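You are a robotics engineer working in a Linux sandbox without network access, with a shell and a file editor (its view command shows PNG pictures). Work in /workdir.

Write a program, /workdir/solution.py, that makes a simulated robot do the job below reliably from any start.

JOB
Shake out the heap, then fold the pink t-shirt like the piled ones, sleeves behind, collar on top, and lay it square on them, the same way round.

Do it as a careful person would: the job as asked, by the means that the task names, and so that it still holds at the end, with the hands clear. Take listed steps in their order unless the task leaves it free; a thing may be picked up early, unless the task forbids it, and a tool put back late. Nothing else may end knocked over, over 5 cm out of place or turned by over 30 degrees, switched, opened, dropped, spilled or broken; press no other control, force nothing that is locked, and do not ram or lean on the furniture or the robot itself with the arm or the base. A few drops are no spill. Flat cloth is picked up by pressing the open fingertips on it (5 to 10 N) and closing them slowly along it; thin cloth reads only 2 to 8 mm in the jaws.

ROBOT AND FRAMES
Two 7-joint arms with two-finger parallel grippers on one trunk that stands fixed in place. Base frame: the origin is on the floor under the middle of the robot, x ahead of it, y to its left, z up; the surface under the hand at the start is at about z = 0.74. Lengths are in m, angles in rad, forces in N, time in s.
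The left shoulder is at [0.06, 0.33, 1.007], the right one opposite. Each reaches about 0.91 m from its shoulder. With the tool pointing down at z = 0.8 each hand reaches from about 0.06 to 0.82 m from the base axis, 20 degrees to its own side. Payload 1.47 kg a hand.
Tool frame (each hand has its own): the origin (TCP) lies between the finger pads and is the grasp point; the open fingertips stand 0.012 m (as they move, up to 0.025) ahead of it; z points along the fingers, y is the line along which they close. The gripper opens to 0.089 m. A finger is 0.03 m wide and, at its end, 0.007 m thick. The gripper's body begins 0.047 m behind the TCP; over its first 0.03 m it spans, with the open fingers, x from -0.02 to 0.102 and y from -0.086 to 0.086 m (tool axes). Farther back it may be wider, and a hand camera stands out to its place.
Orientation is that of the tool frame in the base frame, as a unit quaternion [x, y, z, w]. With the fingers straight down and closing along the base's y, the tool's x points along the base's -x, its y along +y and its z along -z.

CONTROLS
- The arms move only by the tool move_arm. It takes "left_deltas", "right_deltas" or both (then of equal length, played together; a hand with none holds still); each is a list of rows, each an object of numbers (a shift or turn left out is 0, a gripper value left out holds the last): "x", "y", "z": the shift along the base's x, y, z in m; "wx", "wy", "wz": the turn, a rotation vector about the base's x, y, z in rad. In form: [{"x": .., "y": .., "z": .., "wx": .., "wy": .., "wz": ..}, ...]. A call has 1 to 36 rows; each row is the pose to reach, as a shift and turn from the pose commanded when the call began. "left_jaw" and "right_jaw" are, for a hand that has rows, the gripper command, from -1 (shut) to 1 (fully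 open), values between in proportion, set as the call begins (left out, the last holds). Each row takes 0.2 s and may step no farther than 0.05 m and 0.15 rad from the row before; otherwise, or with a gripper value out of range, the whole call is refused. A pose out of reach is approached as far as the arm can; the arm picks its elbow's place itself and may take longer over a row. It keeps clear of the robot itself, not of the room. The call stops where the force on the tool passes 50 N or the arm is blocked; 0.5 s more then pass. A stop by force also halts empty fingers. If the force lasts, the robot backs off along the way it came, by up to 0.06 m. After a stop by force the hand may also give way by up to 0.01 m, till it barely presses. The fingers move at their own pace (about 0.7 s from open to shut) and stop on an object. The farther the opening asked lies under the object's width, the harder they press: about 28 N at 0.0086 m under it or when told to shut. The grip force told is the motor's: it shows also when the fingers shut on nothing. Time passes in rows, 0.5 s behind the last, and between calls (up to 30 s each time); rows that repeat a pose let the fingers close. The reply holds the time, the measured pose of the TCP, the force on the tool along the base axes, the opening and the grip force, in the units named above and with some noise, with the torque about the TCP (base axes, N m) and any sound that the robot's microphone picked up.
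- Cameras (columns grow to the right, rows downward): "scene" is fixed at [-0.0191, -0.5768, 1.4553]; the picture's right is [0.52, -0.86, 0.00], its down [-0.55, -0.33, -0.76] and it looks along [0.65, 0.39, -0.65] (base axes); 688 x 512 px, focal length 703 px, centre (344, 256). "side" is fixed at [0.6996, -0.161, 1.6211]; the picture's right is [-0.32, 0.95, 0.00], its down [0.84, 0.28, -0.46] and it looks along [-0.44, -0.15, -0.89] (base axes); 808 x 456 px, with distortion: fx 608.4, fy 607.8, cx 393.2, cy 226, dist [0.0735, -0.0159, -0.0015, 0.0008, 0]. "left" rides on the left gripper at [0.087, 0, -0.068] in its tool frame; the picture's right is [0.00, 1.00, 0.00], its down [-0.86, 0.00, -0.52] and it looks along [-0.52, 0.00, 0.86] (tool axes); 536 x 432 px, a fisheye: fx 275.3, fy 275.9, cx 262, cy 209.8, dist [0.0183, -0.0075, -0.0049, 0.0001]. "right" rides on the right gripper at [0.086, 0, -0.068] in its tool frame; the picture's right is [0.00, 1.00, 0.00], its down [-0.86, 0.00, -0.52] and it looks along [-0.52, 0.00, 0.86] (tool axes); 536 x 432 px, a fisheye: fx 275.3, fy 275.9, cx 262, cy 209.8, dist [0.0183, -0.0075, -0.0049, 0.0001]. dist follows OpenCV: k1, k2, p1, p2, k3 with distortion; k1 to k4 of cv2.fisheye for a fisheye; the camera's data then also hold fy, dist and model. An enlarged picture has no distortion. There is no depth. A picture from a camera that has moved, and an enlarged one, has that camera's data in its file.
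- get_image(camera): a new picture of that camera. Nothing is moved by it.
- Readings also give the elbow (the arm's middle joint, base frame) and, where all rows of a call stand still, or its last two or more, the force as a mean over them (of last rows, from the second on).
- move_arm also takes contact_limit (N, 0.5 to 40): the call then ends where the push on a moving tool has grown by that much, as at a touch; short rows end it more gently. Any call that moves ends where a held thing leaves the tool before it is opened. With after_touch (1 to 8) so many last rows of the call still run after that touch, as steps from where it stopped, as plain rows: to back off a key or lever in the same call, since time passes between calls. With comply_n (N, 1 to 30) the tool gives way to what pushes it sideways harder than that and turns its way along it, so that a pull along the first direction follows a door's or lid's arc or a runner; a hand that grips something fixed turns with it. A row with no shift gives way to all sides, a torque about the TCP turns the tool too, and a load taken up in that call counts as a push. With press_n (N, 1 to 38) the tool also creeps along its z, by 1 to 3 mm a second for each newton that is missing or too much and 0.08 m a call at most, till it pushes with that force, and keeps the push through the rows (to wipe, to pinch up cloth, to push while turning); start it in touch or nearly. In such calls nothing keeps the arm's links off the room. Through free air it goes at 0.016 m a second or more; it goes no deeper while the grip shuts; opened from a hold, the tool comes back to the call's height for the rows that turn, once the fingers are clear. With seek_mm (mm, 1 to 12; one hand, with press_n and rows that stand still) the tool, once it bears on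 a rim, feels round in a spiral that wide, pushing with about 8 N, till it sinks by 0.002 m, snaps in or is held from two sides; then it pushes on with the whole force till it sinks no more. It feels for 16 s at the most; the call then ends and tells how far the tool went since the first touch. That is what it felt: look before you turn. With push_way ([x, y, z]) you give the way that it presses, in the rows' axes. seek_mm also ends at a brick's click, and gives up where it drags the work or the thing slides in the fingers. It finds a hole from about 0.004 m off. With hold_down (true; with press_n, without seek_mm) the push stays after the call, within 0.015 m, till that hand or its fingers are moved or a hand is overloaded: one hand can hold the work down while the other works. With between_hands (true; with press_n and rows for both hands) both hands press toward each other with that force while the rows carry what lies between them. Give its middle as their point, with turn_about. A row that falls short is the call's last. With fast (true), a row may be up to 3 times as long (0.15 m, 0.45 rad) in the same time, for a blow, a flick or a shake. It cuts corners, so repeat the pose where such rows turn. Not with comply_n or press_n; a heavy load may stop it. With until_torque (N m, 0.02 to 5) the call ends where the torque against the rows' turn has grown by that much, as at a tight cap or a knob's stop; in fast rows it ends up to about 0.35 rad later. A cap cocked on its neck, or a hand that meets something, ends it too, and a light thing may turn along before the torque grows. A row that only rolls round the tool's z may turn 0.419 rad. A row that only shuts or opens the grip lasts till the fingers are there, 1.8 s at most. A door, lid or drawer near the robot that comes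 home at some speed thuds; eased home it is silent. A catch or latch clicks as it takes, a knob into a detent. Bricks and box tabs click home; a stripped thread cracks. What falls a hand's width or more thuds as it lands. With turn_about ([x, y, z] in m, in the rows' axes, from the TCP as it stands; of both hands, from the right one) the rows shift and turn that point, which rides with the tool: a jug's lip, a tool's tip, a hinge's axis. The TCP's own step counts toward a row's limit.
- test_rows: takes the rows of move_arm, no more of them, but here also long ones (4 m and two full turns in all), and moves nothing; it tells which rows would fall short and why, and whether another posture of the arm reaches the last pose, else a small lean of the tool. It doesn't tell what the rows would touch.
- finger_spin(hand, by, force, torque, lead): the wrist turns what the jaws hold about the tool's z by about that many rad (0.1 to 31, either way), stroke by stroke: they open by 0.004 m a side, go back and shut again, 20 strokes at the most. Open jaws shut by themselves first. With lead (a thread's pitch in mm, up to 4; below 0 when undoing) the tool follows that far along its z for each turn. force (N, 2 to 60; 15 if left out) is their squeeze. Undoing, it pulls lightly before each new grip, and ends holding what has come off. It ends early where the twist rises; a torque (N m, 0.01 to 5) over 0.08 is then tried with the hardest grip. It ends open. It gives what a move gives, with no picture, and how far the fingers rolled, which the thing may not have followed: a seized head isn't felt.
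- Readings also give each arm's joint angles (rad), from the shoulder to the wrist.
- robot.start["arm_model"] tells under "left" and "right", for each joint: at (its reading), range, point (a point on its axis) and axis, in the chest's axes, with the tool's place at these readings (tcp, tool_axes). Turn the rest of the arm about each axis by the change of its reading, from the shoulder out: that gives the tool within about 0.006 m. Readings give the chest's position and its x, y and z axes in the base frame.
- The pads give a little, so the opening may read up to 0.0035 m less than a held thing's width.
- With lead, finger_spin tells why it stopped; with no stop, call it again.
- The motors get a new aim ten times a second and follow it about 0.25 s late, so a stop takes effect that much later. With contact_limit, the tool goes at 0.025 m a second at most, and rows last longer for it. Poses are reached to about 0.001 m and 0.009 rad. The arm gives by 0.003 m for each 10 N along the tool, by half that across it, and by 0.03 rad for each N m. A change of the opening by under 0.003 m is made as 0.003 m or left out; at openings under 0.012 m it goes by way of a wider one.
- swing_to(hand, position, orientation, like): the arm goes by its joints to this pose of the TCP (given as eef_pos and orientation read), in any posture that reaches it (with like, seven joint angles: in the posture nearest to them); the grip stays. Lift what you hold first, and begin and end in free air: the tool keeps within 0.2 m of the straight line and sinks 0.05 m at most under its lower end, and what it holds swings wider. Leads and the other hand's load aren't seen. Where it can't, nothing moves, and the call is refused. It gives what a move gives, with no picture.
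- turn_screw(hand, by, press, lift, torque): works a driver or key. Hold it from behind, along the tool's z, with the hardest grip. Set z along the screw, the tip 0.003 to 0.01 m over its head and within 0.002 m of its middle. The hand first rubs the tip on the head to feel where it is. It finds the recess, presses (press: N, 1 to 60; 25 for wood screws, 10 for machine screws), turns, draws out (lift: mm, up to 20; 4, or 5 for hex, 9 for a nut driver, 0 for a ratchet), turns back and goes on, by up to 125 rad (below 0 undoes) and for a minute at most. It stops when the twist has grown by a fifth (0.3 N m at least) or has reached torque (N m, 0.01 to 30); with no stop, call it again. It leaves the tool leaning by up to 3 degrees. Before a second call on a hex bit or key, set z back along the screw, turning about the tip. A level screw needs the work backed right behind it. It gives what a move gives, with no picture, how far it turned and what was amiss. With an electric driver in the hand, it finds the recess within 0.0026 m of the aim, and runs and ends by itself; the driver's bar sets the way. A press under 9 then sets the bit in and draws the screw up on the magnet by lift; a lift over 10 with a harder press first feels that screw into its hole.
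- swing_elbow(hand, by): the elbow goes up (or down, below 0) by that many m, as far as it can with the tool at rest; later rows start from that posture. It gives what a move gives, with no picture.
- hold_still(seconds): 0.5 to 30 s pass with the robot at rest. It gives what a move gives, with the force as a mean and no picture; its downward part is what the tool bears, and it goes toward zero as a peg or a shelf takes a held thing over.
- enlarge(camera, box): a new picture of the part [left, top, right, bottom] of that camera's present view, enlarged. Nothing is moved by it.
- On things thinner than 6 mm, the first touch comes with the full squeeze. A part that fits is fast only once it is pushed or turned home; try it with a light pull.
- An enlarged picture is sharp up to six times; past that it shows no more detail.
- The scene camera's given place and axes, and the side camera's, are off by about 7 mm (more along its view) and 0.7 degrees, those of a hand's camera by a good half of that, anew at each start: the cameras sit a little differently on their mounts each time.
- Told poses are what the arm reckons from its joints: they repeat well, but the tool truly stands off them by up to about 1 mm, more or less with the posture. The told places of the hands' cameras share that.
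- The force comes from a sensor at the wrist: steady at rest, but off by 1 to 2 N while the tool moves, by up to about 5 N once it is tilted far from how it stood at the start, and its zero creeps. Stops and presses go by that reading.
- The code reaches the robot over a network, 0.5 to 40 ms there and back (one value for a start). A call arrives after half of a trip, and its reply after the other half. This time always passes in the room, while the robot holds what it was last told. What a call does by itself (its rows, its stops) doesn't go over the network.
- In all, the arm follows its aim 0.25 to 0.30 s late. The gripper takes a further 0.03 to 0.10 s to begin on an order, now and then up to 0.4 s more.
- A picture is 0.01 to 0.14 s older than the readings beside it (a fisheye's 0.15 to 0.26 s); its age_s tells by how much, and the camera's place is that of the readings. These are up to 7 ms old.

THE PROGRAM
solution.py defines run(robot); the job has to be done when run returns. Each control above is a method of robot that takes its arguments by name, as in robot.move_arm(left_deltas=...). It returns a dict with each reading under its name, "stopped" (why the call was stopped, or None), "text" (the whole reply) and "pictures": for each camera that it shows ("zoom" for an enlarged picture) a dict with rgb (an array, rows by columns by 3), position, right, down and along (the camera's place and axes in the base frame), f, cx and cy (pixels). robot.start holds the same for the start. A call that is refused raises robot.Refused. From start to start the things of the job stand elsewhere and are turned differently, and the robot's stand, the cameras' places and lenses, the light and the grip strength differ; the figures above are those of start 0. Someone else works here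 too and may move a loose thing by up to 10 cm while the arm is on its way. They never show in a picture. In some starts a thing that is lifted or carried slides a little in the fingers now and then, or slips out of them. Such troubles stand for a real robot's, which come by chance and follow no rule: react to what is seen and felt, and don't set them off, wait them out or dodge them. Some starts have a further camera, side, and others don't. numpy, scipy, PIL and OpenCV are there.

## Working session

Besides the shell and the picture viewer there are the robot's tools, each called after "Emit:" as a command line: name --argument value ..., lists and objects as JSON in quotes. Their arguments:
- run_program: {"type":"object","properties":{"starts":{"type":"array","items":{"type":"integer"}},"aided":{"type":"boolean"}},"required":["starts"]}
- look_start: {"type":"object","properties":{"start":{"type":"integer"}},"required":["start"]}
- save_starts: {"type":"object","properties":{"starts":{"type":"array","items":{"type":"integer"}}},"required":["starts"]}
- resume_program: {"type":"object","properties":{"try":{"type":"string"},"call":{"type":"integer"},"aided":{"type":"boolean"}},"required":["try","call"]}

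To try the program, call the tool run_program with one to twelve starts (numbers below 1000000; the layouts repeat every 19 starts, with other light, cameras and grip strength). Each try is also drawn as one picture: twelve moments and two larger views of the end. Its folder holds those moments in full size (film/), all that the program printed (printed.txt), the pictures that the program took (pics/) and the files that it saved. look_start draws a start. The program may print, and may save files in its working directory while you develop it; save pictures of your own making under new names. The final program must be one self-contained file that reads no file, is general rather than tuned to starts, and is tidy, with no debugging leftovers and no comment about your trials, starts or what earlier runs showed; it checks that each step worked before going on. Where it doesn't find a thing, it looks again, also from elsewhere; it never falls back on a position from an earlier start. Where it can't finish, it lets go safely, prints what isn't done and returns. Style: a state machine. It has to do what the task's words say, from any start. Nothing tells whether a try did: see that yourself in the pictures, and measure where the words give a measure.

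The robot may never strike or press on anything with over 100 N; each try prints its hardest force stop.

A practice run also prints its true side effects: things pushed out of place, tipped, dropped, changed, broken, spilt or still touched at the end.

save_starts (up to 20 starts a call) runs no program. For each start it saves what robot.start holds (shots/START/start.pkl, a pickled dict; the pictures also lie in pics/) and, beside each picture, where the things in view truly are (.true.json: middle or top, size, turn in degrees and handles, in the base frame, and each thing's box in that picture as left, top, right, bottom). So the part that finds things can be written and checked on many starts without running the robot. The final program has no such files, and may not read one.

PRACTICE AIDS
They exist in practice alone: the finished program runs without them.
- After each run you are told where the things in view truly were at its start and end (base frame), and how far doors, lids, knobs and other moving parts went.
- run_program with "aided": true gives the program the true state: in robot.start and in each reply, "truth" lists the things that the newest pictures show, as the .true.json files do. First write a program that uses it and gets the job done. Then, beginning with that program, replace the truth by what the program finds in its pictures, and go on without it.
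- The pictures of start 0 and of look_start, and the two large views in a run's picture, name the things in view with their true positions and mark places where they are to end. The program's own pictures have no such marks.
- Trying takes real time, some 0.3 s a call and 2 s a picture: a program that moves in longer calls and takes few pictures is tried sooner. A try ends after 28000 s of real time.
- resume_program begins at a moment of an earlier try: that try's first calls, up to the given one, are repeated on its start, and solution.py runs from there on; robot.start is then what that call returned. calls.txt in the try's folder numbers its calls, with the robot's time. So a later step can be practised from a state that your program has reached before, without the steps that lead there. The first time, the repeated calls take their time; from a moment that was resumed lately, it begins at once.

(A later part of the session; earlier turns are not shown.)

```bash
cd /workdir && cat arms.py
```

```text
import itertools
import math

import cv2
import numpy as np
from scipy import ndimage
from scipy.spatial.transform import Rotation

HANDS = ("left", "right")
OTHER = {"left": "right", "right": "left"}
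SHOULDER = {"left": np.array([0.06, 0.33, 1.007]), "right": np.array([0.06, -0.33, 1.007])}
TABLE_Z = 0.74
TIP = 0.025                 # the shut fingertips stand this far ahead of the TCP
FULL_GAP = 0.0888
FINGER_WIDTH = 0.03
CAMERA = (0.087, 0, -0.093)               # a hand's camera, in tool axes from the fingertips
UPPER_ARM, FOREARM = 0.2977, 0.351
REACH = 0.628               # shoulder to wrist, a little short of the stretched arm
CLEAR = 0.012               # least room between the two arms
BODY_X = 0.125              # the front of the arms' bases
ELBOW_ROOM = 0.115          # the elbow's housing reaches this far to the right of its joint

# Balls that enclose a hand, in tool axes from the fingertips: x, y, z, radius.
HAND_BALLS = np.array([
    [0, 0, -0.03, 0.026], [0, 0.035, -0.075, 0.028], [0, -0.035, -0.075, 0.028],
    [0, 0.025, -0.125, 0.045], [0, -0.025, -0.125, 0.045], [0.087, 0, -0.093, 0.027],
    [0.06, 0, -0.125, 0.02], [-0.04, 0, -0.125, 0.025], [0, 0, -0.17, 0.052],
    [0, 0, -0.22, 0.056], [0, 0, -0.275, 0.056]])
ELBOW = len(HAND_BALLS) + 5
RADII = np.r_[HAND_BALLS[:, 3], 0.07, 0.07, 0.075, 0.075, 0.08, 0.08, 0.08, 0.08, 0.085, 0.075]
LEANS = np.array([(x, y) for x in np.arange(-10, 11) for y in np.arange(-10, 11)
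                  if math.hypot(x, y) <= 10.5]) * 0.15


class Trouble(Exception):
    """A step did not work; the state machine lets go and looks again."""


# ---------------------------------------------------------------- geometry
# A pose is [x, y, z, lean x, lean y, spin]: the place of the fingertips, the way and angle
# by which the fingers point off the vertical, and the heading of the camera's side.
# A station is a dict of poses by hand; a track is one hand's list of wished poses.

def wrap(angle):
    return (angle + np.pi) % (2 * np.pi) - np.pi


def unit(angle):
    return np.array([math.cos(angle), math.sin(angle)])


def heading(v):
    return math.atan2(v[1], v[0])


def norm(v):
    return float(np.linalg.norm(v))


def normed(v):
    return np.asarray(v) / max(norm(v), 1e-9)


def across(v):
    return np.array([-v[1], v[0]])


def bearing(hand, point):
    return heading(np.asarray(point)[:2] - SHOULDER[hand][:2])


def distance_from(hand, point):
    return norm(np.asarray(point)[:2] - SHOULDER[hand][:2])


def tilt_of(lean):
    lean = np.asarray(lean)
    return Rotation.from_rotvec(np.stack([lean[..., 1], -lean[..., 0], 0 * lean[..., 0]], -1))


def rotation_of(pose):
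    spin = pose[..., 5]
    upright = Rotation.from_quat(np.stack([np.cos(spin / 2), np.sin(spin / 2), 0 * spin, 0 * spin], -1))
    return tilt_of(pose[..., 3:5]) * upright


def tcp_of(pose):
    return pose[..., :3] - rotation_of(pose).apply([0, 0, TIP])


def pose_at(point, height, spin=0.0, lean=(0, 0)):
    return np.r_[point[:2], TABLE_Z + height, lean, spin]


def shifted(pose, by):
    return pose + np.r_[by, 0, 0, 0]


def raised(station, by):
    return {hand: shifted(pose, (0, 0, by)) for hand, pose in station.items()}


def backed(station, height):
    """The station drawn back along the fingers till it is that much higher."""
    tools = {hand: rotation_of(pose).apply([0, 0, 1.0]) for hand, pose in station.items()}
    return {hand: shifted(pose, height * tools[hand] / tools[hand][2]) for hand, pose in station.items()}


def widened(station, by):
    """The station with its two hands that much farther apart."""
    return {hand: shifted(pose, np.r_[by / 2 * normed((pose - station[OTHER[hand]])[:2]), 0])
            for hand, pose in station.items()}


def span_of(station):
    return norm((station["left"] - station["right"])[:2]) if len(station) == 2 else np.inf


class Box:
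    """A level rectangle. Places on it are (s, t): from its middle along its way and to the left."""

    def __init__(self, middle, way, length, width):
        self.middle, self.way, self.length, self.width = np.asarray(middle), way, length, width

    def at(self, s, t=0.0):
        return self.middle + s * self.way + t * across(self.way)

    def local(self, points):
        return (points - self.middle) @ self.way, (points - self.middle) @ across(self.way)

    def distance(self, points):
        s, t = self.local(points)
        return np.hypot(np.maximum(np.abs(s) - self.length / 2, 0), np.maximum(np.abs(t) - self.width / 2, 0))

    def corners(self):
        signs = np.array([[1, 1], [1, -1], [-1, -1], [-1, 1]]) / 2
        return self.middle + signs @ np.array([self.length * self.way, self.width * across(self.way)])

    def gap_to(self, other):
        return min(a.distance(np.vstack([b.corners(), b.middle])).min() for a, b in ((self, other), (other, self)))

    def slid(self, side, length, turn):
        """The box after an arc that sets out by the angle side off its way."""
        start = heading(self.way)
        chord = length * np.sinc(turn / (2 * np.pi)) * unit(start + side + turn / 2)
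        return Box(self.middle + chord, unit(start + turn), self.length, self.width)

    def carried(self, before, after):
        """The box after it has gone along with another."""
        turn = heading(after.way) - heading(before.way)
        return Box(after.at(*before.local(self.middle)), unit(heading(self.way) + turn), self.length, self.width)

    def offset_from(self, other):
        return norm(self.middle - other.middle) + 0.1 * norm(self.way - other.way)


# ---------------------------------------------------------------- planning

def arm_balls(hand, poses):
    """Balls round hand and arm, elbow up, and the stretch from shoulder to wrist, for each pose."""
    axes = rotation_of(poses).as_matrix()
    centres = poses[:, None, :3] + np.einsum("nij,mj->nmi", axes, HAND_BALLS[:, :3])
    tool = axes[:, :, 2]
    top = poses[:, :3] - (0.247 + TIP) * tool - SHOULDER[hand]
    offset = np.cross(tool, np.cross([0, 0, 1.0], top))
    wrist = top - 0.076 * offset / np.linalg.norm(offset, axis=1, keepdims=True)
    stretch = np.linalg.norm(wrist, axis=1, keepdims=True)
    line = wrist / stretch
    span = np.minimum(stretch, UPPER_ARM + FOREARM)
    foot = (UPPER_ARM ** 2 - FOREARM ** 2 + span ** 2) / (2 * span)
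    upward = np.array([0, 0, 1.0]) - line * line[:, 2:]
    upward /= np.linalg.norm(upward, axis=1, keepdims=True)
    elbow = foot * line + np.sqrt(np.maximum(UPPER_ARM ** 2 - foot ** 2, 0)) * upward
    links = [wrist + (elbow - wrist) * k for k in np.linspace(0, 1, 6)] + [elbow * k for k in (0.7, 0.35, 0)]
    links.append(elbow * 0 + [0, 0, -0.12])
    centres = np.concatenate([centres, np.stack(links, 1) + SHOULDER[hand]], 1)
    return centres, stretch[:, 0]


def room_between(left, right):
    """Least distance between the arms' balls; the leading axes broadcast."""
    square = ((left ** 2).sum(-1)[..., :, None] + (right ** 2).sum(-1)[..., None, :]
              - 2 * left @ np.swapaxes(right, -1, -2))
    return (np.sqrt(np.maximum(square, 0)) - RADII[:, None] - RADII).min((-1, -2))


def off_body(centres):
    """How far the hand's balls keep ahead of the robot's body."""
    return (centres[..., :len(HAND_BALLS), 0] - HAND_BALLS[:, 3]).min(-1) - BODY_X


def best_first(options):
    return sorted(options, key=lambda option: option[0])


def wound(hand, track):
    """The track with its spins wound to the middle of the last joint's range, and what that costs."""
    off = track[:, 5] - np.array([bearing(hand, pose) for pose in track])
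    turns = round((off.max() + off.min()) / (4 * np.pi)) * 2 * np.pi
    worst = np.abs(off - turns).max()
    if worst > 2.85:
        raise Trouble("the wrist does not turn that far")
    return track - [0, 0, 0, 0, 0, turns], 0.25 * max(worst - 1.5, 0) ** 2


class Room:
    """What is known of table and pile, and poses that keep clear of them. A wall may stand at the right."""

    def __init__(self):
        self.near, self.right, self.left = 0.2, -np.inf, np.inf
        self.pile, self.pile_height = None, 0.0

    def parks(self):
        return {"left": pose_at((0.36, 0.40), 0.31), "right": pose_at((0.36, max(-0.46, self.right + 0.2)), 0.31)}

    def on_table(self, points, margin):
        x, y = np.atleast_2d(points).T
        return bool(np.all((x > self.near + margin) & (y > self.right + margin) & (y < self.left - margin)))

    def off_wall(self, centres):
        return (centres[..., 1] - RADII).min(-1) - self.right

    def fit(self, hand, poses, mind_pile=True):
        """Which of the poses the arm reaches with nothing but its fingers touching; its balls; its stretch."""
        centres, stretch = arm_balls(hand, poses)
        body, heights = centres[:, 1:], centres[:, 1:, 2] - TABLE_Z
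        good = ((stretch < REACH) & (stretch > 0.17) & (self.off_wall(centres) > 0.005) & (off_body(centres) > 0.025)
                & ((heights - RADII[1:]).min(1) > np.minimum(poses[:, 2] - TABLE_Z, 0.05) + 0.012))
        if self.pile and mind_pile:
            gaps = np.hypot(self.pile.distance(body[..., :2]), np.maximum(heights - self.pile_height, 0))
            good &= (gaps > RADII[1:] - 0.01).all(1)
        return good, centres, stretch

    def lean_options(self, hand, wish, pinching, before, count=45):
        """The fitting leans nearest to the wish. A pinch leans only so that both fingers touch alike."""
        if pinching:
            leans = np.arange(-0.8, 0.81, 0.05)[:, None] * unit(wish[5])
        else:
            leans = wish[3:5] + np.vstack([LEANS, LEANS / 3])
        poses = np.tile(wish, (len(leans), 1))
        poses[:, 3:5] = leans
        good, centres, stretch = self.fit(hand, poses)
        good &= np.hypot(*leans.T) < 1.6
        cost = ((leans - wish[3:5]) ** 2).sum(1) + 200 * np.maximum(stretch - REACH + 0.015, 0) ** 2
        if before:
            cost += 0.3 * ((leans - before[hand][3:5]) ** 2).sum(1)
        order = np.flatnonzero(good)[np.argsort(cost[good])]
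        if len(order) == 0:
            raise Trouble("a place is out of reach")
        if len(order) > count:
            order = np.r_[order[:10], order[10:(count - 10) * 8:8]]
        return poses[order], centres[order], cost[order]

    def settle(self, wishes, pinching=False, before=None):
        """A station at the wished places that is in reach and keeps the arms apart, and its cost."""
        options = {hand: self.lean_options(hand, wish, pinching, before) for hand, wish in wishes.items()}
        if len(options) == 1:
            (hand, (poses, _, cost)), = options.items()
            return {hand: poses[0]}, cost[0]
        (left, left_balls, left_cost), (right, right_balls, right_cost) = (options[hand] for hand in HANDS)
        if room_between(left_balls[0], right_balls[0]) > CLEAR + 0.025:
            return {"left": left[0], "right": right[0]}, left_cost[0] + right_cost[0]
        room = room_between(left_balls[:, None], right_balls[None])
        cost = left_cost[:, None] + right_cost + 600 * np.maximum(CLEAR + 0.025 - room, 0) ** 2
        cost[room < CLEAR + 0.01] = np.inf
        i, j = np.unravel_index(np.argmin(cost), cost.shape)
        if np.isinf(cost[i, j]):
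            raise Trouble("the arms would meet")
        return {"left": left[i], "right": right[j]}, cost[i, j]

    def settle_way(self, wishes, before=None):
        way, total = [], 0.0
        for wish in wishes:
            before, cost = self.settle(wish, before=before)
            way.append(before)
            total += cost
        return way, total / len(way)

    def plan(self, hands, tracks):
        """How the hands pinch at the head of their tracks and follow them: (cost, [above, pinch, ...]) or None."""
        if any(distance_from(hand, pose) > 0.9 for hand, track in zip(hands, tracks) for pose in track):
            return None
        try:
            tracks, costs = zip(*map(wound, hands, tracks))
            wishes = [dict(zip(hands, poses)) for poses in zip(*tracks)]
            pinch, pinch_cost = self.settle(wishes[0], pinching=True)
            above, _ = self.settle(raised(widened(pinch, 0.08) if span_of(pinch) < 0.15 else pinch, 0.09))
            way, way_cost = self.settle_way(wishes[1:], pinch)
        except Trouble:
            return None
        return pinch_cost + way_cost + sum(costs), [above, pinch, *way]

    def plans(self, tracks):
        """The plans for all ways of giving the tracks to the hands and of turning their cameras, the best first."""
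        plans = [self.plan(hands, [np.array(track) + [0, 0, 0, 0, 0, flip] for track, flip in zip(tracks, flips)])
                 for hands in itertools.permutations(HANDS, len(tracks))
                 for flips in itertools.product((0, np.pi), repeat=len(tracks))]
        return best_first(filter(None, plans))


# ---------------------------------------------------------------- moving

def rows_through(stations, step, turn):
    """Evenly paced poses along the stations (an array: station, hand, pose), the first left out."""
    tcps = tcp_of(stations.reshape(-1, 6)).reshape(*stations.shape[:2], 3)
    shifts = np.linalg.norm(np.diff(tcps, axis=0), axis=2)
    turns = np.linalg.norm(np.diff(stations[..., 3:], axis=0), axis=2) * (1 + 0.3 * np.hypot(*stations[..., 3:5].T).max())
    clock = np.r_[0, np.cumsum(np.maximum(shifts / step, turns / turn).max(1) + 1e-6)]
    times = np.linspace(0, clock[-1], math.ceil(clock[-1]) + 1)[1:]
    flat = stations.reshape(len(stations), -1)
    return np.stack([np.interp(times, clock, column) for column in flat.T], 1).reshape(len(times), -1, 6)


def unwound(rotations):
    """Rotation vectors that grow steadily from nothing, also past half a turn."""
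    quats = rotations.as_quat()
    before = np.vstack([[0, 0, 0, 1], quats[:-1]])
    quats *= np.cumprod(np.copysign(1, (quats * before).sum(1)))[:, None]
    sines = np.linalg.norm(quats[:, :3], axis=1, keepdims=True) + 1e-12
    return quats[:, :3] / sines * 2 * np.arctan2(sines, quats[:, 3:])


class Joints:
    """Foretells one arm's postures: its controller follows the tool with the least motion of the joints."""

    def __init__(self, start, hand):
        model, chest = start["arm_model"][hand], np.array(start["chest axes"])
        self.zero, self.ranges = np.array(model["at"]), np.array(model["range"])
        self.points = np.array([*model["point"], model["tcp"]]) @ chest + start["chest position"]
        self.axes = np.array([*model["axis"], *model["tool_axes"]]) @ chest

    def frames(self, angles):
        """The joints' points with the TCP, and their axes with the tool's."""
        points, axes = self.points.copy(), self.axes.copy()
        turns = Rotation.from_rotvec(self.axes[:7] * (angles - self.zero)[:, None]).as_matrix()
        for k in reversed(range(7)):
            points[k:] = (points[k:] - points[k]) @ turns[k].T + points[k]
            axes[k:] = axes[k:] @ turns[k].T
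        return points, axes

    def solve(self, angles, pose, twist=None):
        """The nearby posture for the pose; if asked, with the upper arm at that twist."""
        tcp, rotation = tcp_of(pose), rotation_of(pose)
        for _ in range(2):
            points, axes = self.frames(angles)
            miss = np.r_[tcp - points[7], (rotation * Rotation.from_matrix(axes[7:])).as_rotvec()]
            rates = np.vstack([np.cross(axes[:7], points[7] - points[:7]).T, axes[:7].T])
            if twist is not None:
                miss, rates = np.r_[miss, 0.3 * (twist - angles[2])], np.vstack([rates, 0.3 * np.eye(7)[2]])
            angles = angles + rates.T @ np.linalg.solve(rates @ rates.T + 1e-4 * np.eye(len(miss)), miss)
        return angles

    def elbows(self, angles, poses):
        elbows = []
        for pose in poses:
            angles = self.solve(angles, pose)
            elbows.append(self.frames(angles)[0][3])
        return np.array(elbows)

    def allow(self, postures):
        """Whether each posture lies near the one before and within the joints' ranges."""
        return all(np.abs(posture - before).max() < 0.9 and (posture > self.ranges[:, 0] + 0.05).all()
                   and (posture < self.ranges[:, 1] - 0.05).all() for before, posture in zip(postures, postures[1:]))

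    def twisting(self, angles, pose, twist):
        """Postures by which the upper arm comes to that twist with the tool at rest."""
        postures = [angles]
        for step in np.linspace(angles[2], twist, 3 * math.ceil(abs(twist - angles[2]) / 0.5) + 1)[1:]:
            postures.append(self.solve(postures[-1], pose, step))
        return postures[::3]


class Arms:
    """Moves both arms through stations."""

    def __init__(self, robot, room):
        self.robot, self.room = robot, room
        self.readings = dict(robot.start)
        self.joints = {hand: Joints(robot.start, hand) for hand in HANDS}
        self.trail = []             # the high stations through which the cloth was last carried, the latest first

    def call(self, name, **arguments):
        try:
            reply = getattr(self.robot, name)(**arguments)
        except self.robot.Refused as refusal:
            raise Trouble(f"{name} was refused: {refusal}")
        self.readings.update(reply)
        return reply

    def gap(self, hand):
        return self.readings[hand + "_finger_gap"]

    def holds(self, hand):
        return 0.001 < self.gap(hand) < 0.02

    def pose(self, hand):
        rotation = Rotation.from_quat(self.readings[hand + "_orientation"])
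        tool = rotation.apply([0, 0, 1.0])
        tip = self.readings[hand + "_eef_pos"] + TIP * tool
        lean = normed(tool[:2]) * math.atan2(math.hypot(tool[0], tool[1]), -tool[2])
        spin = heading((tilt_of(lean).inv() * rotation).apply([1.0, 0, 0]))
        last_joint = self.readings[hand + "_joint angles"][6] * (1 if hand == "left" else -1)
        rough = bearing(hand, tip - 0.25 * tool) + last_joint
        return np.r_[tip, lean, rough + wrap(spin - rough)]

    def poses(self, hands=HANDS):
        return {hand: self.pose(hand) for hand in hands}

    def table_of(self, stations):
        """The present poses and the stations as an array; a hand that a station leaves out stays."""
        now, table = self.poses(), []
        for station in [{}, *stations]:
            now = {**now, **station}
            table.append([now[hand] for hand in HANDS])
        return np.array(table)

    def is_clear(self, rows, margin):
        """Whether the rows keep the arms apart and off wall and body, or at least no closer than they are."""
        rows = np.concatenate([self.table_of([]), rows])
        left, right = (arm_balls(hand, rows[:, i])[0] for i, hand in enumerate(HANDS))
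        spares = room_between(left, right) - CLEAR, self.room.off_wall(right), off_body(left), off_body(right)
        return all(spare.min() > min(margin, spare[0] - 0.003) for spare in spares)

    def deltas(self, rows, hands):
        arguments = {}
        for hand in hands:
            now, poses = self.pose(hand), rows[:, HANDS.index(hand)]
            turns = unwound(rotation_of(poses) * rotation_of(now).inv())
            arguments[hand + "_deltas"] = [dict(zip(("x", "y", "z", "wx", "wy", "wz"), map(float, row)))
                                           for row in np.c_[tcp_of(poses) - tcp_of(now), turns]]
        return arguments

    def mind_elbow(self, hand, poses):
        """Twists the arm, if need be, so that its elbow stays up and off the wall along the poses. Tells if it will."""
        joints, pose = self.joints[hand], self.pose(hand)
        angles, upright = np.array(self.readings[hand + "_joint angles"]), arm_balls(hand, poses)[0][:, ELBOW]
        limit = min(self.room.right + ELBOW_ROOM, joints.frames(angles)[0][3, 1] - 0.003)
        options = []
        for twist in (angles[2], 0, 0.5, -0.5, 1, -1):
            postures = joints.twisting(angles, pose, twist)
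            elbows = joints.elbows(postures[-1], poses)
            stray = np.linalg.norm(elbows - upright, axis=1).max()
            cost = (max(stray - 0.14, 0) + 10 * max(self.room.right + ELBOW_ROOM + 0.02 - elbows[:, 1].min(), 0)
                    + 0.02 * (len(postures) > 1))
            if elbows[:, 1].min() > limit and joints.allow(postures):
                options.append((cost, postures[1:]))
                if cost <= 0.02:
                    break
        try:
            for posture in best_first(options)[0][1] if options else ():
                self.call("swing_to", hand=hand, position=tcp_of(pose).tolist(),
                          orientation=rotation_of(pose).as_quat().tolist(), like=posture.tolist())
        except Trouble:
            return joints.elbows(np.array(self.readings[hand + "_joint angles"]), poses)[:, 1].min() > limit
        return bool(options)

    def prepare(self, stations):
        """Whether the arms can go through the stations; sets their elbows for that."""
        rows = rows_through(self.table_of(stations), 0.05, 0.15)
        steps = rows[::-math.ceil(len(rows) / 36)][::-1]
        return (self.is_clear(rows, 0) and all(self.mind_elbow(hand, rows[:, i]) for i, hand in enumerate(HANDS))
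                and "fall short" not in self.call("test_rows", **self.deltas(steps, HANDS))["text"])

    def play(self, rows, hands, gaps=None, **options):
        """Plays the rows. Returns whether a wanted touch ended them; other stops are Trouble."""
        if not self.is_clear(rows, -0.008):
            raise Trouble("the way is not clear")
        jaws = {hand + "_jaw": min(2 * gap / FULL_GAP - 1, 1.0) for hand, gap in (gaps or {}).items()}
        for part in np.array_split(rows, math.ceil(len(rows) / 36)):
            stopped = self.call("move_arm", **self.deltas(part, hands), **jaws, **options)["stopped"]
            if stopped and "contact_limit" in options:
                return True
            if stopped:
                raise Trouble(stopped)
            for hand in hands:
                miss = norm(self.pose(hand)[:3] - part[-1, HANDS.index(hand), :3])
                if miss > 0.02 and "press_n" not in options:
                    raise Trouble(f"the {hand} arm fell short by {miss:.3f} m")
        return False

    def move(self, *stations, step=0.047, turn=0.14, rest=0, **options):
        rows = rows_through(self.table_of(stations), step, turn)
        rows = np.concatenate([rows] + [rows[-1:]] * rest)
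        return self.play(rows, [hand for hand in HANDS if any(hand in station for station in stations)], **options)

    def stay(self, hands, count=1, **options):
        self.move(self.poses(hands), rest=count - 1, **options)

    def travel(self, goal, gap=FULL_GAP, rest=0):
        """Takes empty hands to the goal, and one that it leaves out to its parking place.

        Arms that are in each other's way first go back along their trail.
        """
        parks = self.room.parks()
        gaps, goal = dict.fromkeys(goal, gap), {**parks, **goal}
        ways = [[goal]] + [[{hand: goal[hand]}, goal] for hand in HANDS]
        ways += [[{hand: parks[hand]}, {OTHER[hand]: goal[OTHER[hand]]}, goal] for hand in HANDS] + [[parks, goal]]
        for back, way in itertools.product(range(len(self.trail) + 1), ways):
            way = self.trail[:back] + way
            if self.prepare(way):
                self.move(*way, step=0.09, turn=0.3, rest=rest, gaps=gaps, fast=True)
                self.trail = []
                return
        raise Trouble("the arms block each other's way")

    def take(self, plans, gap=0.035, slack=0.01, force=7, least=0.0):
        """Pinches the cloth by the first plan that the arms can follow. Returns the rest of that plan.

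        A pinch that reads less than least has missed some layers and is made again.
        """
        for _, (above, pinch, *way) in plans[:5]:
            self.travel(above, gap)
            if self.prepare([pinch, *way]):
                break
        else:
            raise Trouble("the arms cannot follow any plan")
        pile, top = self.room.pile, TABLE_Z + self.room.pile_height
        for pose in pinch.values():
            if pile.distance(pose[:2]) < 0.04:
                slack = max(slack, top + 0.012 - pose[2])
        for attempt in range(3):
            if attempt:
                self.release(backed(pinch, slack + 0.03), gap=gap)
            self.move(backed(pinch, slack), step=0.03)
            self.stay(pinch, 2 + round(slack / 0.0032), press_n=force + attempt)
            self.stay(pinch, gaps=dict.fromkeys(pinch, 0), press_n=force + attempt)
            if min(map(self.gap, pinch)) >= least:
                break
        self.check_hold(pinch)
        return way

    def check_hold(self, hands):
        if not all(self.holds(hand) for hand in hands):
            raise Trouble("a hand holds no cloth")

    def carry(self, *stations, **options):
        self.move(*stations, **options)
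        high = [station for station in stations if min(pose[2] for pose in station.values()) > TABLE_Z + 0.11]
        self.trail = high[::-1] + self.trail
        self.check_hold(stations[-1])

    def shake(self, high, count):
        """Flicks the hanging cloth down and up."""
        low = raised(high, -0.08)
        self.play(self.table_of([low, low, high, high] * count)[1:], list(high), fast=True)
        self.check_hold(high)

    def release(self, *exits, gap=0.028):
        self.stay(exits[0], gaps=dict.fromkeys(exits[0], gap))
        self.move(*exits)
```

```bash
cd /workdir && cat see.py tracks.py build.py drv.py dev.py
```

```text
from arms import *

# ---------------------------------------------------------------- seeing

def project(camera, points):
    """Pixels of the points in a pinhole or fisheye picture, and which of them it shows."""
    rays = points - np.asarray(camera["position"])
    x, y, z = (rays @ np.asarray(camera[axis]) for axis in ("right", "down", "along"))
    off = np.hypot(x, y) + 1e-12
    angle = np.arctan2(off, z)
    if camera.get("model") == "fisheye":
        radius = angle * np.polyval([*camera["dist"][::-1], 1], angle ** 2)
    else:
        radius = np.tan(np.minimum(angle, 1.4))
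    column = camera["cx"] + camera["f"] * radius * x / off
    row = camera["cy"] + camera.get("fy", camera["f"]) * radius * y / off
    rows, columns = camera["rgb"].shape[:2]
    shown = (angle < 1.1) & (column > 1) & (column < columns - 2) & (row > 1) & (row < rows - 2)
    return column.astype("f4"), row.astype("f4"), shown


def disc(radius):
    return cv2.getStructuringElement(cv2.MORPH_ELLIPSE, (2 * radius + 1,) * 2)


class TopView:
    """A picture redrawn as seen from straight above on a level plane; columns along x, rows along y."""

    def __init__(self, camera, middle, half, height=0.004, cell=0.0015):
        self.camera, self.cell, self.origin = camera, cell, np.asarray(middle) - half
        x, y = (np.arange(a, b, cell) for a, b in zip(self.origin, np.asarray(middle) + half))
        self.points = np.stack(np.meshgrid(x, y), -1)
        level = np.full(self.points.shape[:2], TABLE_Z + height)
        column, row, self.shown = project(camera, np.dstack([self.points, level]))
        self.rgb = cv2.remap(np.ascontiguousarray(camera["rgb"]), column, row, cv2.INTER_CUBIC)
        self.log = np.log(cv2.GaussianBlur(self.rgb, (0, 0), 0.8).astype("f4") + 4)
        red, blue = self.log[..., 0] - self.log[..., 1], self.log[..., 2] - self.log[..., 1]
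        self.pink = self.shown & (red + blue > 0.36) & (blue > -0.12) & (red - blue > 0.04) & (self.rgb[..., 0] > 35)
        self.teal = self.shown & (red < -0.15) & (blue > -0.3) & (self.rgb[..., 1] > 25)

    def pixels(self, length):
        return max(round(length / self.cell), 1)

    def patch(self, colour, least=0.006):
        """The largest piece of that colour with its holes filled, or None if there is no garment."""
        mask = cv2.morphologyEx(colour.astype("u1"), cv2.MORPH_OPEN, disc(self.pixels(0.003)))
        count, labels, stats, _ = cv2.connectedComponentsWithStats(mask)
        if count < 2 or stats[1:, 4].max() * self.cell ** 2 < least:
            return None
        joined = cv2.morphologyEx((labels == 1 + np.argmax(stats[1:, 4])).astype("u1"), cv2.MORPH_CLOSE,
                                  disc(self.pixels(0.004)))
        return Patch(self, ndimage.binary_fill_holes(joined))

    def side_edge(self):
        """The y of the table's side, and the x at which that side ends toward the robot; or None."""
        things = ndimage.binary_dilation(self.pink | self.teal, iterations=self.pixels(0.05))
        x, y = self.points[0, :, 0], self.points[:, 0, 1]
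        usable = ndimage.binary_erosion(self.shown, iterations=4) & ~things & (x > 0.42)
        colour = np.dstack([self.log[..., 1], 3 * (self.log[..., 2] - self.log[..., 1])])
        fine, coarse = (ndimage.gaussian_filter1d(colour, width, axis=0, order=1) for width in (1.0, 3.0))
        sharp = np.minimum(np.linalg.norm(fine - coarse, axis=2), 0.06)
        profile = ndimage.uniform_filter1d((sharp * usable).sum(1) / np.maximum(usable.sum(1), self.pixels(0.2)), 5)
        if profile.max() < 0.02:
            return None
        edge = y[np.argmax(profile)]
        hue = self.log[..., 2] - self.log[..., 0]
        low, high = (np.median(hue[np.abs(y - edge - by) < 0.015], axis=0) for by in (-0.045, 0.045))
        contrast = ndimage.median_filter(np.abs(high - low), 5)
        weak = (contrast < 0.4 * np.median(contrast[(x > 0.45) & (x < 0.7)])) & (x < 0.5)
        return edge, x[weak].max() if weak.any() else x[0]


class Patch:
    """A garment in a top view: its points, its outline and its print."""

    def __init__(self, view, mask):
        self.view, self.mask = view, mask
        self.points = view.points[mask]
        self.middle = self.points.mean(0)
        self.area = len(self.points) * view.cell ** 2
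        outlines, _ = cv2.findContours(mask.astype("u1"), cv2.RETR_EXTERNAL, cv2.CHAIN_APPROX_NONE)
        self.outline = view.origin + view.cell * max(outlines, key=len)[:, 0]
        self.whole = not (ndimage.binary_dilation(mask, iterations=3) & ~ndimage.binary_erosion(view.shown)).any()
        self.depth = ndimage.distance_transform_edt(mask) * view.cell

    def star(self):
        """The middle of the printed star and the heading of one of its points, or None."""
        hue = self.view.log[..., 0] - self.view.log[..., 1]
        plain = np.median(hue[self.mask])
        printed = (hue / plain < 0.6) & (self.depth > 0.008)
        filled = ndimage.binary_fill_holes(cv2.morphologyEx(printed.astype("u1"), cv2.MORPH_CLOSE,
                                                            disc(self.view.pixels(0.005))))
        count, labels, stats, _ = cv2.connectedComponentsWithStats(filled.astype("u1"))
        if count < 2 or stats[1:, 4].max() * self.view.cell ** 2 < 0.0015:
            return None
        points = self.view.points[labels == 1 + np.argmax(stats[1:, 4])]
        rays = (points - points.mean(0)) @ [1, 1j]
        return points.mean(0), np.angle((rays ** 5 / (np.abs(rays) + 1e-9) ** 3).sum()) / 5

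    def box(self, way):
        """The rectangle round the garment, along the way."""
        s, t = self.outline @ way, self.outline @ across(way)
        return Box((s.max() + s.min()) / 2 * way + (t.max() + t.min()) / 2 * across(way), way, np.ptp(s), np.ptp(t))

    def folded_box(self):
        """The box of a folded shirt, its way toward the collar as the star's top point is; or None."""
        star = self.star()
        if star is None:
            return None
        angle = math.radians(cv2.minAreaRect(self.outline.astype("f4"))[2])
        boxes = [self.box(unit(angle + k * np.pi / 2)) for k in range(4)]
        box = max(boxes, key=lambda box: math.cos(5 * (heading(box.way) - star[1])) + 20 * (box.length - box.width))
        return self.box(self.midline(box, np.linspace(-0.38, 0.3, 11) * box.length).way)

    def tips(self):
        """The corners that stand out from the middle; far and blunt ones, like a sleeve's end, first."""
        far = np.linalg.norm(self.outline - self.middle, axis=1)
        peaks = self.outline[far == ndimage.maximum_filter1d(far, self.view.pixels(0.12), mode="wrap")]
        filled = [(np.linalg.norm(self.points - tip, axis=1) < 0.025).sum() * self.view.cell ** 2 for tip in peaks]
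        return peaks[np.argsort(-np.linalg.norm(peaks - self.middle, axis=1) - 100 * np.array(filled))]

    def inside(self, tip, by=0.02):
        """A point a little inside the tip, and the way from the tip to it."""
        way = normed(self.points[np.linalg.norm(self.points - tip, axis=1) < 0.045].mean(0) - tip)
        return tip + by * way, way

    def sides(self, frame, stations):
        """The t of the garment's right and left edge at each s of the frame."""
        s, t = frame.local(self.points)
        slices = [t[np.abs(s - station) < 0.004] for station in stations]
        return np.array([(part.min(), part.max()) if len(part) else (0, 0) for part in slices]).T

    def midline(self, frame, stations):
        """The frame set on the line that runs midway between the garment's sides at those stations."""
        slope, offset = np.polyfit(stations, self.sides(frame, stations).mean(0), 1)
        return Box(frame.at(0, offset), unit(heading(frame.way) + math.atan(slope)), 0, 0)

    def ends(self, frame, line):
        """The s at which the garment begins and ends along a line of the frame."""
        s, t = frame.local(self.points)
        s = s[np.abs(t - line) < 0.008]
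        if len(s) == 0:
            raise Trouble("the shirt is not where it was")
        return s.min(), s.max()

    def seam(self, near):
        """How dark a stitched line shows just inside the outline, among the near points."""
        depth, light = self.depth[self.mask][near], self.view.log[..., 0][self.mask][near]
        bins = np.round(depth / self.view.cell).astype(int)
        profile = np.bincount(bins, light) / np.maximum(np.bincount(bins), 1)
        first, last, flank = (self.view.pixels(length) for length in (0.009, 0.022, 0.006))
        if len(profile) <= last + flank:
            return 0.0
        return max(min(profile[k - flank:k].max(), profile[k:k + flank + 1].max()) - profile[k]
                   for k in range(first, last + 1))

    def hems(self):
        """Straight edges as long as the hem with the body square behind them: (seam, corners), the best first."""
        hull = cv2.convexHull(self.outline.astype("f4"))[:, 0]
        found = []
        for angle in np.radians(np.arange(0, 360, 2)):
            inward = unit(angle)
            depth = self.outline @ inward - (hull @ inward).min()
            along = self.outline @ across(inward)
            edge = along[depth < 0.014]
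            if not 0.25 < np.ptp(edge) < 0.34 or np.diff(np.sort(edge)).max() > 0.03:
                continue
            corners = self.outline[[np.argmin(depth + along), np.argmin(depth - along)]]
            frame = Box(corners.mean(0), -across(normed(corners[1] - corners[0])), 0, norm(corners[1] - corners[0]))
            right, left = self.sides(frame, (0.04, 0.08, 0.12))
            if (0.25 < frame.width < 0.335 and np.abs(np.r_[left, -right] - frame.width / 2).max() < 0.045
                    and all(norm(frame.middle - other.middle) > 0.05 for _, other in found)):
                s, t = frame.local(self.points)
                found.append((self.seam((s < 0.04) & (np.abs(t) < frame.width / 2 - 0.04)), frame))
        return sorted(found, key=lambda hem: -hem[0])

    def front(self):
        """If the shirt lies face up at full length, its front bare: a frame at its star that points to the collar."""
        star = self.star()
        if star is None:
            return None
        frames = [Box(star[0], unit(star[1] + k * 2 * np.pi / 5), 0, 0) for k in range(5)]
        frame = min(frames, key=lambda frame: self.ends(frame, 0)[0])
        for _ in range(2):
            frame.way = self.midline(frame, np.linspace(-0.26, -0.07, 9)).way
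        s, t = frame.local(self.points)
        for line in (-0.065, 0.065):
            along = s[np.abs(t - line) < 0.01]
            if len(along) == 0 or along.min() > -0.27 or along.max() < 0.105 or np.ptp(along) < 0.405:
                return None
        return frame if self.creased(Box(frame.at(-0.11), frame.way, 0.3, 0.15)) < 0.08 else None

    def creased(self, box):
        """The length of the dark lines in the box, the print left out."""
        shade = cv2.morphologyEx(self.view.log[..., 0], cv2.MORPH_BLACKHAT, disc(self.view.pixels(0.006)))
        star = self.star()
        plain = self.mask & (self.depth > 0.01) & (box.distance(self.view.points) == 0)
        if star:
            plain &= np.linalg.norm(self.view.points - star[0], axis=2) > 0.066
        count, _, stats, _ = cv2.connectedComponentsWithStats((plain & (shade > 0.11)).astype("u1"))
        lengths = np.hypot(stats[1:, 2], stats[1:, 3]) * self.view.cell
        return lengths[lengths > 0.02].sum()
from see import *
import copy

# ---------------------------------------------------------------- tracks

SHIRT_LENGTH, BODY_WIDTH, SHIRT_SPAN = 0.44, 0.32, 0.46
STRIP_INSET = 0.007         # the strip's edges lie this far inside the pile's, as it opens a little when it hangs
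UNROLL = 0.01               # the first side fold rolls outward by this much while the second is made
SECOND_FOLD = (-0.025, -0.002)            # the second is pinched off the wanted edge by this line in s
FOLD_DRIFT = 0.007          # and both come to lie this far to the left of where they are pinched
END_SHIFT = 0.017           # the cross fold is let go this far inside the pile's edge
GRIP = 0.048                # and is pinched this far from the middle on both sides, where the flaps end
STACK_TILTS = (0.3, 0.0, -0.2)            # how the fingers may lean, tips toward the collar, to let it go
BARE_LEANS = (0.0, -0.1, -0.2, -0.3)      # how the fingers may lean, tips first, to slide the bare pile
LOADED_LEANS = (0.15, 0.05)               # and to slide it without touching the shirt on top
ARCS = [(side, length, turn) for side in np.arange(4) * np.pi / 2 for length in np.arange(0.01, 0.62, 0.015)
        for turn in np.arange(-0.7, 0.71, 0.07) if abs(turn) <= length / 0.35]


def pair_tracks(points, path, spin):
    """Two tracks about a path of (middle, height, turn) or (middle, height, turn, lean)."""
    half = (points[0] - points[1]) / 2
    return [[pose_at(middle + side * norm(half) * unit(heading(half) + turn), height, spin + turn, *lean)
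             for middle, height, turn, *lean in path] for side in (1, -1)]


def line_track(point, inward, spin, height, end, way, length):
    """One point is lifted till all hangs from it, and drawn down along the way to the end."""
    start = end - length * way
    over = (point + 0.1 * inward + start) / 2
    path = [(point, height + 0.003), (point + 0.04 * inward, 0.18), (point + 0.1 * inward, 0.36), (over, 0.56),
            (start, 0.51), (end - 0.55 * length * way, 0.25), (end - 0.15 * length * way, 0.05), (end, 0.015),
            (end, 0.1)]
    return [pose_at(at, rise, spin) for at, rise in path]


def sleeve_tracks(points, spin, end):
    """Two ends are lifted, turned across the robot's front and drawn away from it till their middle is at end."""
    middle, ahead = points.mean(0), unit(0)
    turn = wrap(2 * (np.pi / 2 - heading(points[0] - points[1]))) / 2
    path = [(middle, 0.003, 0), (middle, 0.12, 0), (end - 0.2 * ahead, 0.44, turn), (end - 0.38 * ahead, 0.37, turn),
            (end - 0.2 * ahead, 0.17, turn), (end - 0.06 * ahead, 0.04, turn), (end, 0.012, turn), (end, 0.1, turn)]
    return pair_tracks(points, path, spin)


def lay_tracks(points, outward, hang, end, way, flip):
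    """Two points of an edge are lifted till the shirt hangs, and drawn along the way till their middle is at end.

    The edge leads, so the same face stays up if outward is turned onto the way, and the other if against it.
    """
    middle = points.mean(0)
    turn = wrap(heading(way) + np.pi * flip - heading(outward))
    first, start = middle - 0.15 * outward, end - (hang + 0.04) * way
    path = [(middle, 0.003, 0), (middle - 0.04 * outward, 0.12, 0), (first, 0.33, 0), (first, hang + 0.09, 0)]
    path += [(first + (start - first) * k, hang + 0.05 - 0.04 * k, turn * k) for k in (0.33, 0.67, 1)]
    path += [(end - 0.27 * way, 0.22, turn), (end - 0.08 * way, 0.04, turn), (end, 0.012, turn), (end, 0.1, turn)]
    return pair_tracks(points, path, heading(points[0] - points[1]) + np.pi / 2)


def tuck_tracks(points, inward):
    """Two points of a fold line rise till the flap hangs free, and come down so that it trails under."""
    middle, top, lean = points.mean(0), 0.165, 0.4 * inward
    path = [(0, 0.003, 0), (0.06 * top, 0.4 * top, 0), (0.3 * top, 0.78 * top, 0), (0.72 * top, top, 0),
            (0.62 * top, 0.8 * top, 0), (0.22 * top, 0.42 * top, 0.5), (-0.005, 0.03, 1), (-0.016, 0.012, 1),
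            (-0.03, 0.03, 1), (-0.035, 0.1, 1)]
    return pair_tracks(points, [(middle + by * inward, height, 0, k * lean) for by, height, k in path],
                       heading(inward) + np.pi / 2)


def stack_tracks(points, way, pile, height, tilt):
    """The strip is lifted by its cross fold and drawn over the pile from the collar's end, the hem underneath.

    The hands stand close, so they lean apart, the cameras outward.
    """
    middle, turn = points.mean(0), wrap(heading(pile.way) - heading(way))
    end, hang, lean = pile.at(END_SHIFT - pile.length / 2), pile.length, tilt * pile.way
    start, top = end + (hang + 0.01) * pile.way, height + hang + 0.03
    path = [(middle, 0.003, 0), (middle, 0.1, 0), (middle, top, 0), ((middle + start) / 2, top, turn / 2),
            (start, top, turn), (start, top - 0.05, turn),
            (end + 0.5 * hang * pile.way, height + 0.45 * hang, turn, lean / 2),
            (end + 0.025 * pile.way, height + 0.035, turn, lean), (end, height + 0.018, turn, lean),
            (end - 0.015 * pile.way, height + 0.036, turn, lean), (end - 0.015 * pile.way, height + 0.07, turn, lean),
            (end + 0.03 * pile.way, height + 0.13, turn, lean)]
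    left, right = np.array(pair_tracks(points, path, heading(across(way))))
    apart = (left - right)[:, :2] / norm(points[0] - points[1])
    for track, side, lean in ((left, 1, 0.25), (right, -1, 0.15)):
        track[:, 3:5] -= side * lean * apart
        track[-1, :2] += side * 0.03 * apart[-1]
    right[:, 5] += np.pi
    return left, right


def push_track(pile, side, length, turn, lean):
    """The open fingers, leaning tips first, set down behind the pile, slide it along an arc and draw back."""
    behind = (pile.length if abs(math.cos(side)) > 0.5 else pile.width) / 2 + FINGER_WIDTH / 2
    track = []
    for k, extra in [(0, 0.022), *((k, 0) for k in np.linspace(0, 1, 9)), (1, 0.015)]:
        box = pile.slid(side, k * length, k * turn)
        way = heading(pile.way) + side + k * turn
        track.append(pose_at(box.middle - (behind + extra) * unit(way), 0.0, way, lean * unit(way)))
    return np.array(track)


def push_way(room, pile, arc, leans):
    """The right hand's track for that arc, or None if hand or pile would not keep to the table and in reach."""
    side, length, turn = arc
    if not all(room.on_table(pile.slid(side, k * length, k * turn).corners(), -0.025) for k in (0.5, 1)):
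        return None
    for lean in leans:
        options = []
        for flip in (np.pi, 0):
            try:
                track, cost = wound("right", push_track(pile, *arc, lean) + [0, 0, 0, 0, 0, flip])
            except Trouble:
                continue
            if room.on_table(track[:, :2], 0.02) and room.fit("right", track, False)[0].all():
                options.append((cost + 0.3 * (flip == 0), track))
        if options:
            return best_first(options)[0][1]
    return None


def strain(points):
    """How far the farther hand has to stretch to hold the two points."""
    return min(max(map(distance_from, hands, points)) for hands in (HANDS, HANDS[::-1]))


def loading_cost(room, pile):
    """How awkward it is for the arms to lay a packet on a pile that stands there."""
    room = copy.copy(room)
    room.pile = pile
    tracks = stack_tracks(np.array([pile.at(0, GRIP), pile.at(0, -GRIP)]), pile.way, pile, room.pile_height, STACK_TILTS[0])
    try:
        left, right = (wound(hand, track[4::2])[0] for hand, track in zip(HANDS, tracks))
        return room.settle_way([dict(zip(HANDS, poses)) for poses in zip(left, right)])[1]
    except Trouble:
        return np.inf
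import re
out=[]
head='''"""Shakes out a heaped pink t-shirt, folds it like the piled ones and lays it on the pile.

The shirt is drawn out, shaken between both hands and spread face up. Both sides are folded behind it, and the
strip is folded across as it is laid on the pile. A pile beyond the reach of the left hand is slid nearer for
that, and back afterwards. After each step the right hand's camera looks, and the next step is picked from that.
"""
import collections
import copy
import enum
'''
for f in ('arms','see','tracks','job'):
    s=open(f+'.py').read()
    s=re.sub(r'^(from (arms|see|tracks) import \*|import (copy|collections|enum))\n','',s,flags=re.M)
    out.append(s.strip('\n'))
open('final.py','w').write(head+'\n\n\n'.join(out)+'\n')
import sys
sys.path.insert(0,'/workdir')
from dev import *
REJECT={134:1,141:1,145:2}; FLIP=(144,139)
def run(robot):
    n=startno(); Job.troubles=6; job.MOST_VISITS[State.DRAW_OUT]=6; job.MOST_VISITS[State.STACK]=2 if n in REJECT else 1
    f=Job.fault_of; Job.fault_of=lambda s,p: 'forced' if s.visits[State.CHECK]==REJECT.get(n) else f(s,p)
    g=Job.fold_side
    def fold(s):
        if n in FLIP and s.visits[State.FOLD_SIDE]==1: return s.turn_over()
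        return g(s)
    Job.fold_side=fold
    guarded(Job(robot).run)
import os,time,sys,json,pickle,traceback,builtins
import job
from job import *
np.set_printoptions(suppress=True,precision=3,linewidth=200)
_log=None
def log(*a):
    global _log
    if _log is None: _log=open('log.txt','a')
    builtins.print(*a,file=_log,flush=True)
job.print=lambda *a: log('!!',*a)
def startno(): return int(os.getcwd().split('start')[-1].split('_')[0])
def truth(s,name='pink'):
    T=s.readings.get('truth',[]); T=T if isinstance(T,list) else T.get('things',[])
    for t in T:
        if name in t['name']: return t
_call=Arms.call; Arms.n=0
def call(s,name,**k):
    t=time.time(); o=_call(s,name,**k); Arms.n+=1
    if name=='move_arm':
        log(f"  [{Arms.n} t={o.get('time')}] "+' | '.join(f"{h[0]}{s.pose(h)[:3]} {np.round(s.pose(h)[3:],1)} F{np.round(s.readings[h+'_force'])} g{s.gap(h)}" for h in HANDS if h+'_deltas' in k),'E',np.round(s.readings['right_elbow'][1:],2),(o.get('stopped') or '')[:90])
        for l in o['text'].split('\n'):
            if not l.startswith(('left_','right_','chest','time','taken','stopped','truth')) and 'joints allow' not in l: log('     >',l[:300])
    elif name=='swing_to': log(f'  [{Arms.n} swing]',k['hand'],np.round(k['like'],2),np.array(s.readings[k['hand']+'_joint angles'])-k['like'],o.get('stopped'))
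    elif name=='test_rows' and 'fall short' in o['text']: log(f'  [{Arms.n} test]',o['text'][:300].replace('\n',' '))
    return o
Arms.call=call
_find=Job.find; Job.k=0; Job.last='start'
def B(b): return b and f'({b.middle[0]:.3f},{b.middle[1]:.3f},{math.degrees(heading(b.way)):.0f},{b.length:.3f}x{b.width:.3f})'
def find(s,colour,guess,height,distance):
    p=_find(s,colour,guess,height,distance); t=truth(s.arms,colour)
    v=TopView(s.arms.readings['pictures']['zoom'],p.middle,0.3 if distance>0.5 else 0.2,height,0.0012 if distance>0.5 else 0.0008); img=v.rgb.copy()
    if t and 'own_corners' in t:
        for q in t['own_corners']+[t['neck']]: cv2.circle(img,tuple(((np.array(q[:2])-v.origin)/v.cell).astype(int)),3,(0,0,255),-1)
    if s.room.pile and distance<0.5: cv2.polylines(img,[((s.room.pile.corners()-v.origin)/v.cell).astype('i4')],True,(255,255,0))
    Job.k+=1; cv2.imwrite(f'top_{Job.k:02d}_{colour}_{Job.last}.jpg',img.transpose(1,0,2)[::-1,::-1,::-1])
    c=dict(s.arms.readings['pictures']['zoom']); pickle.dump((c,p.middle,height,t),open(f'top_{Job.k:02d}.pkl','wb'))
    if colour=='pink':
        f=p.front()
        log(f'LOOK {Job.k} [{Arms.n}] at {p.middle} area {p.area:.3f} hems',[(round(float(a),2),B(h)) for a,h in p.hems()],'front',B(f),f and round(float(p.creased(Box(f.at(-0.11),f.way,0.3,0.15))),2),t and {k:t[k] for k in('lies_open','top_z')})
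        if f: log('   sides',p.sides(f,FOLD_STATIONS[::2]).ravel())
        if distance<0.5: log('   misfit',s.misfit(p),B(p.folded_box()),'w',np.diff(p.sides(s.room.pile,[-0.09,-0.045,0,0.045,0.075]),axis=0)[0],'fill %.2f'%(p.area/(lambda b:b.length*b.width)(p.box(s.room.pile.way))),'crease %.2f'%p.creased(s.room.pile),t and np.array(s.room.pile.local(np.array(t['own_corners'])[:,:2])).T.ravel())
    else: log(f'LOOK {Job.k} pile',B(p.folded_box()),t and (t['centre'],t['yaw']+90))
    return p
Job.find=find
def traced(name):
    inner=getattr(Job,name)
    def step(s):
        if name!='assess': Job.last=name
        if name!='assess': log(f'== {name} [{Arms.n}] t={s.arms.readings["time"]}')
        if name in Job.stop_at: return State.DONE
        try: r=inner(s)
        except Trouble as e:
            Job.troubles-=1
            if Job.troubles<0: log('!! STOP',name,e); return State.DONE
            raise
        if name=='survey': log('room',np.array([s.room.near,s.room.right,s.room.left,s.room.pile_height]))
        return r
    setattr(Job,name,step)
Job.stop_at=(); Job.troubles=0
for st in State:
    if st is not State.DONE: traced(st.name.lower())
def guarded(f):
    try: f()
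    except Exception: log(traceback.format_exc()); builtins.print('crash')
```

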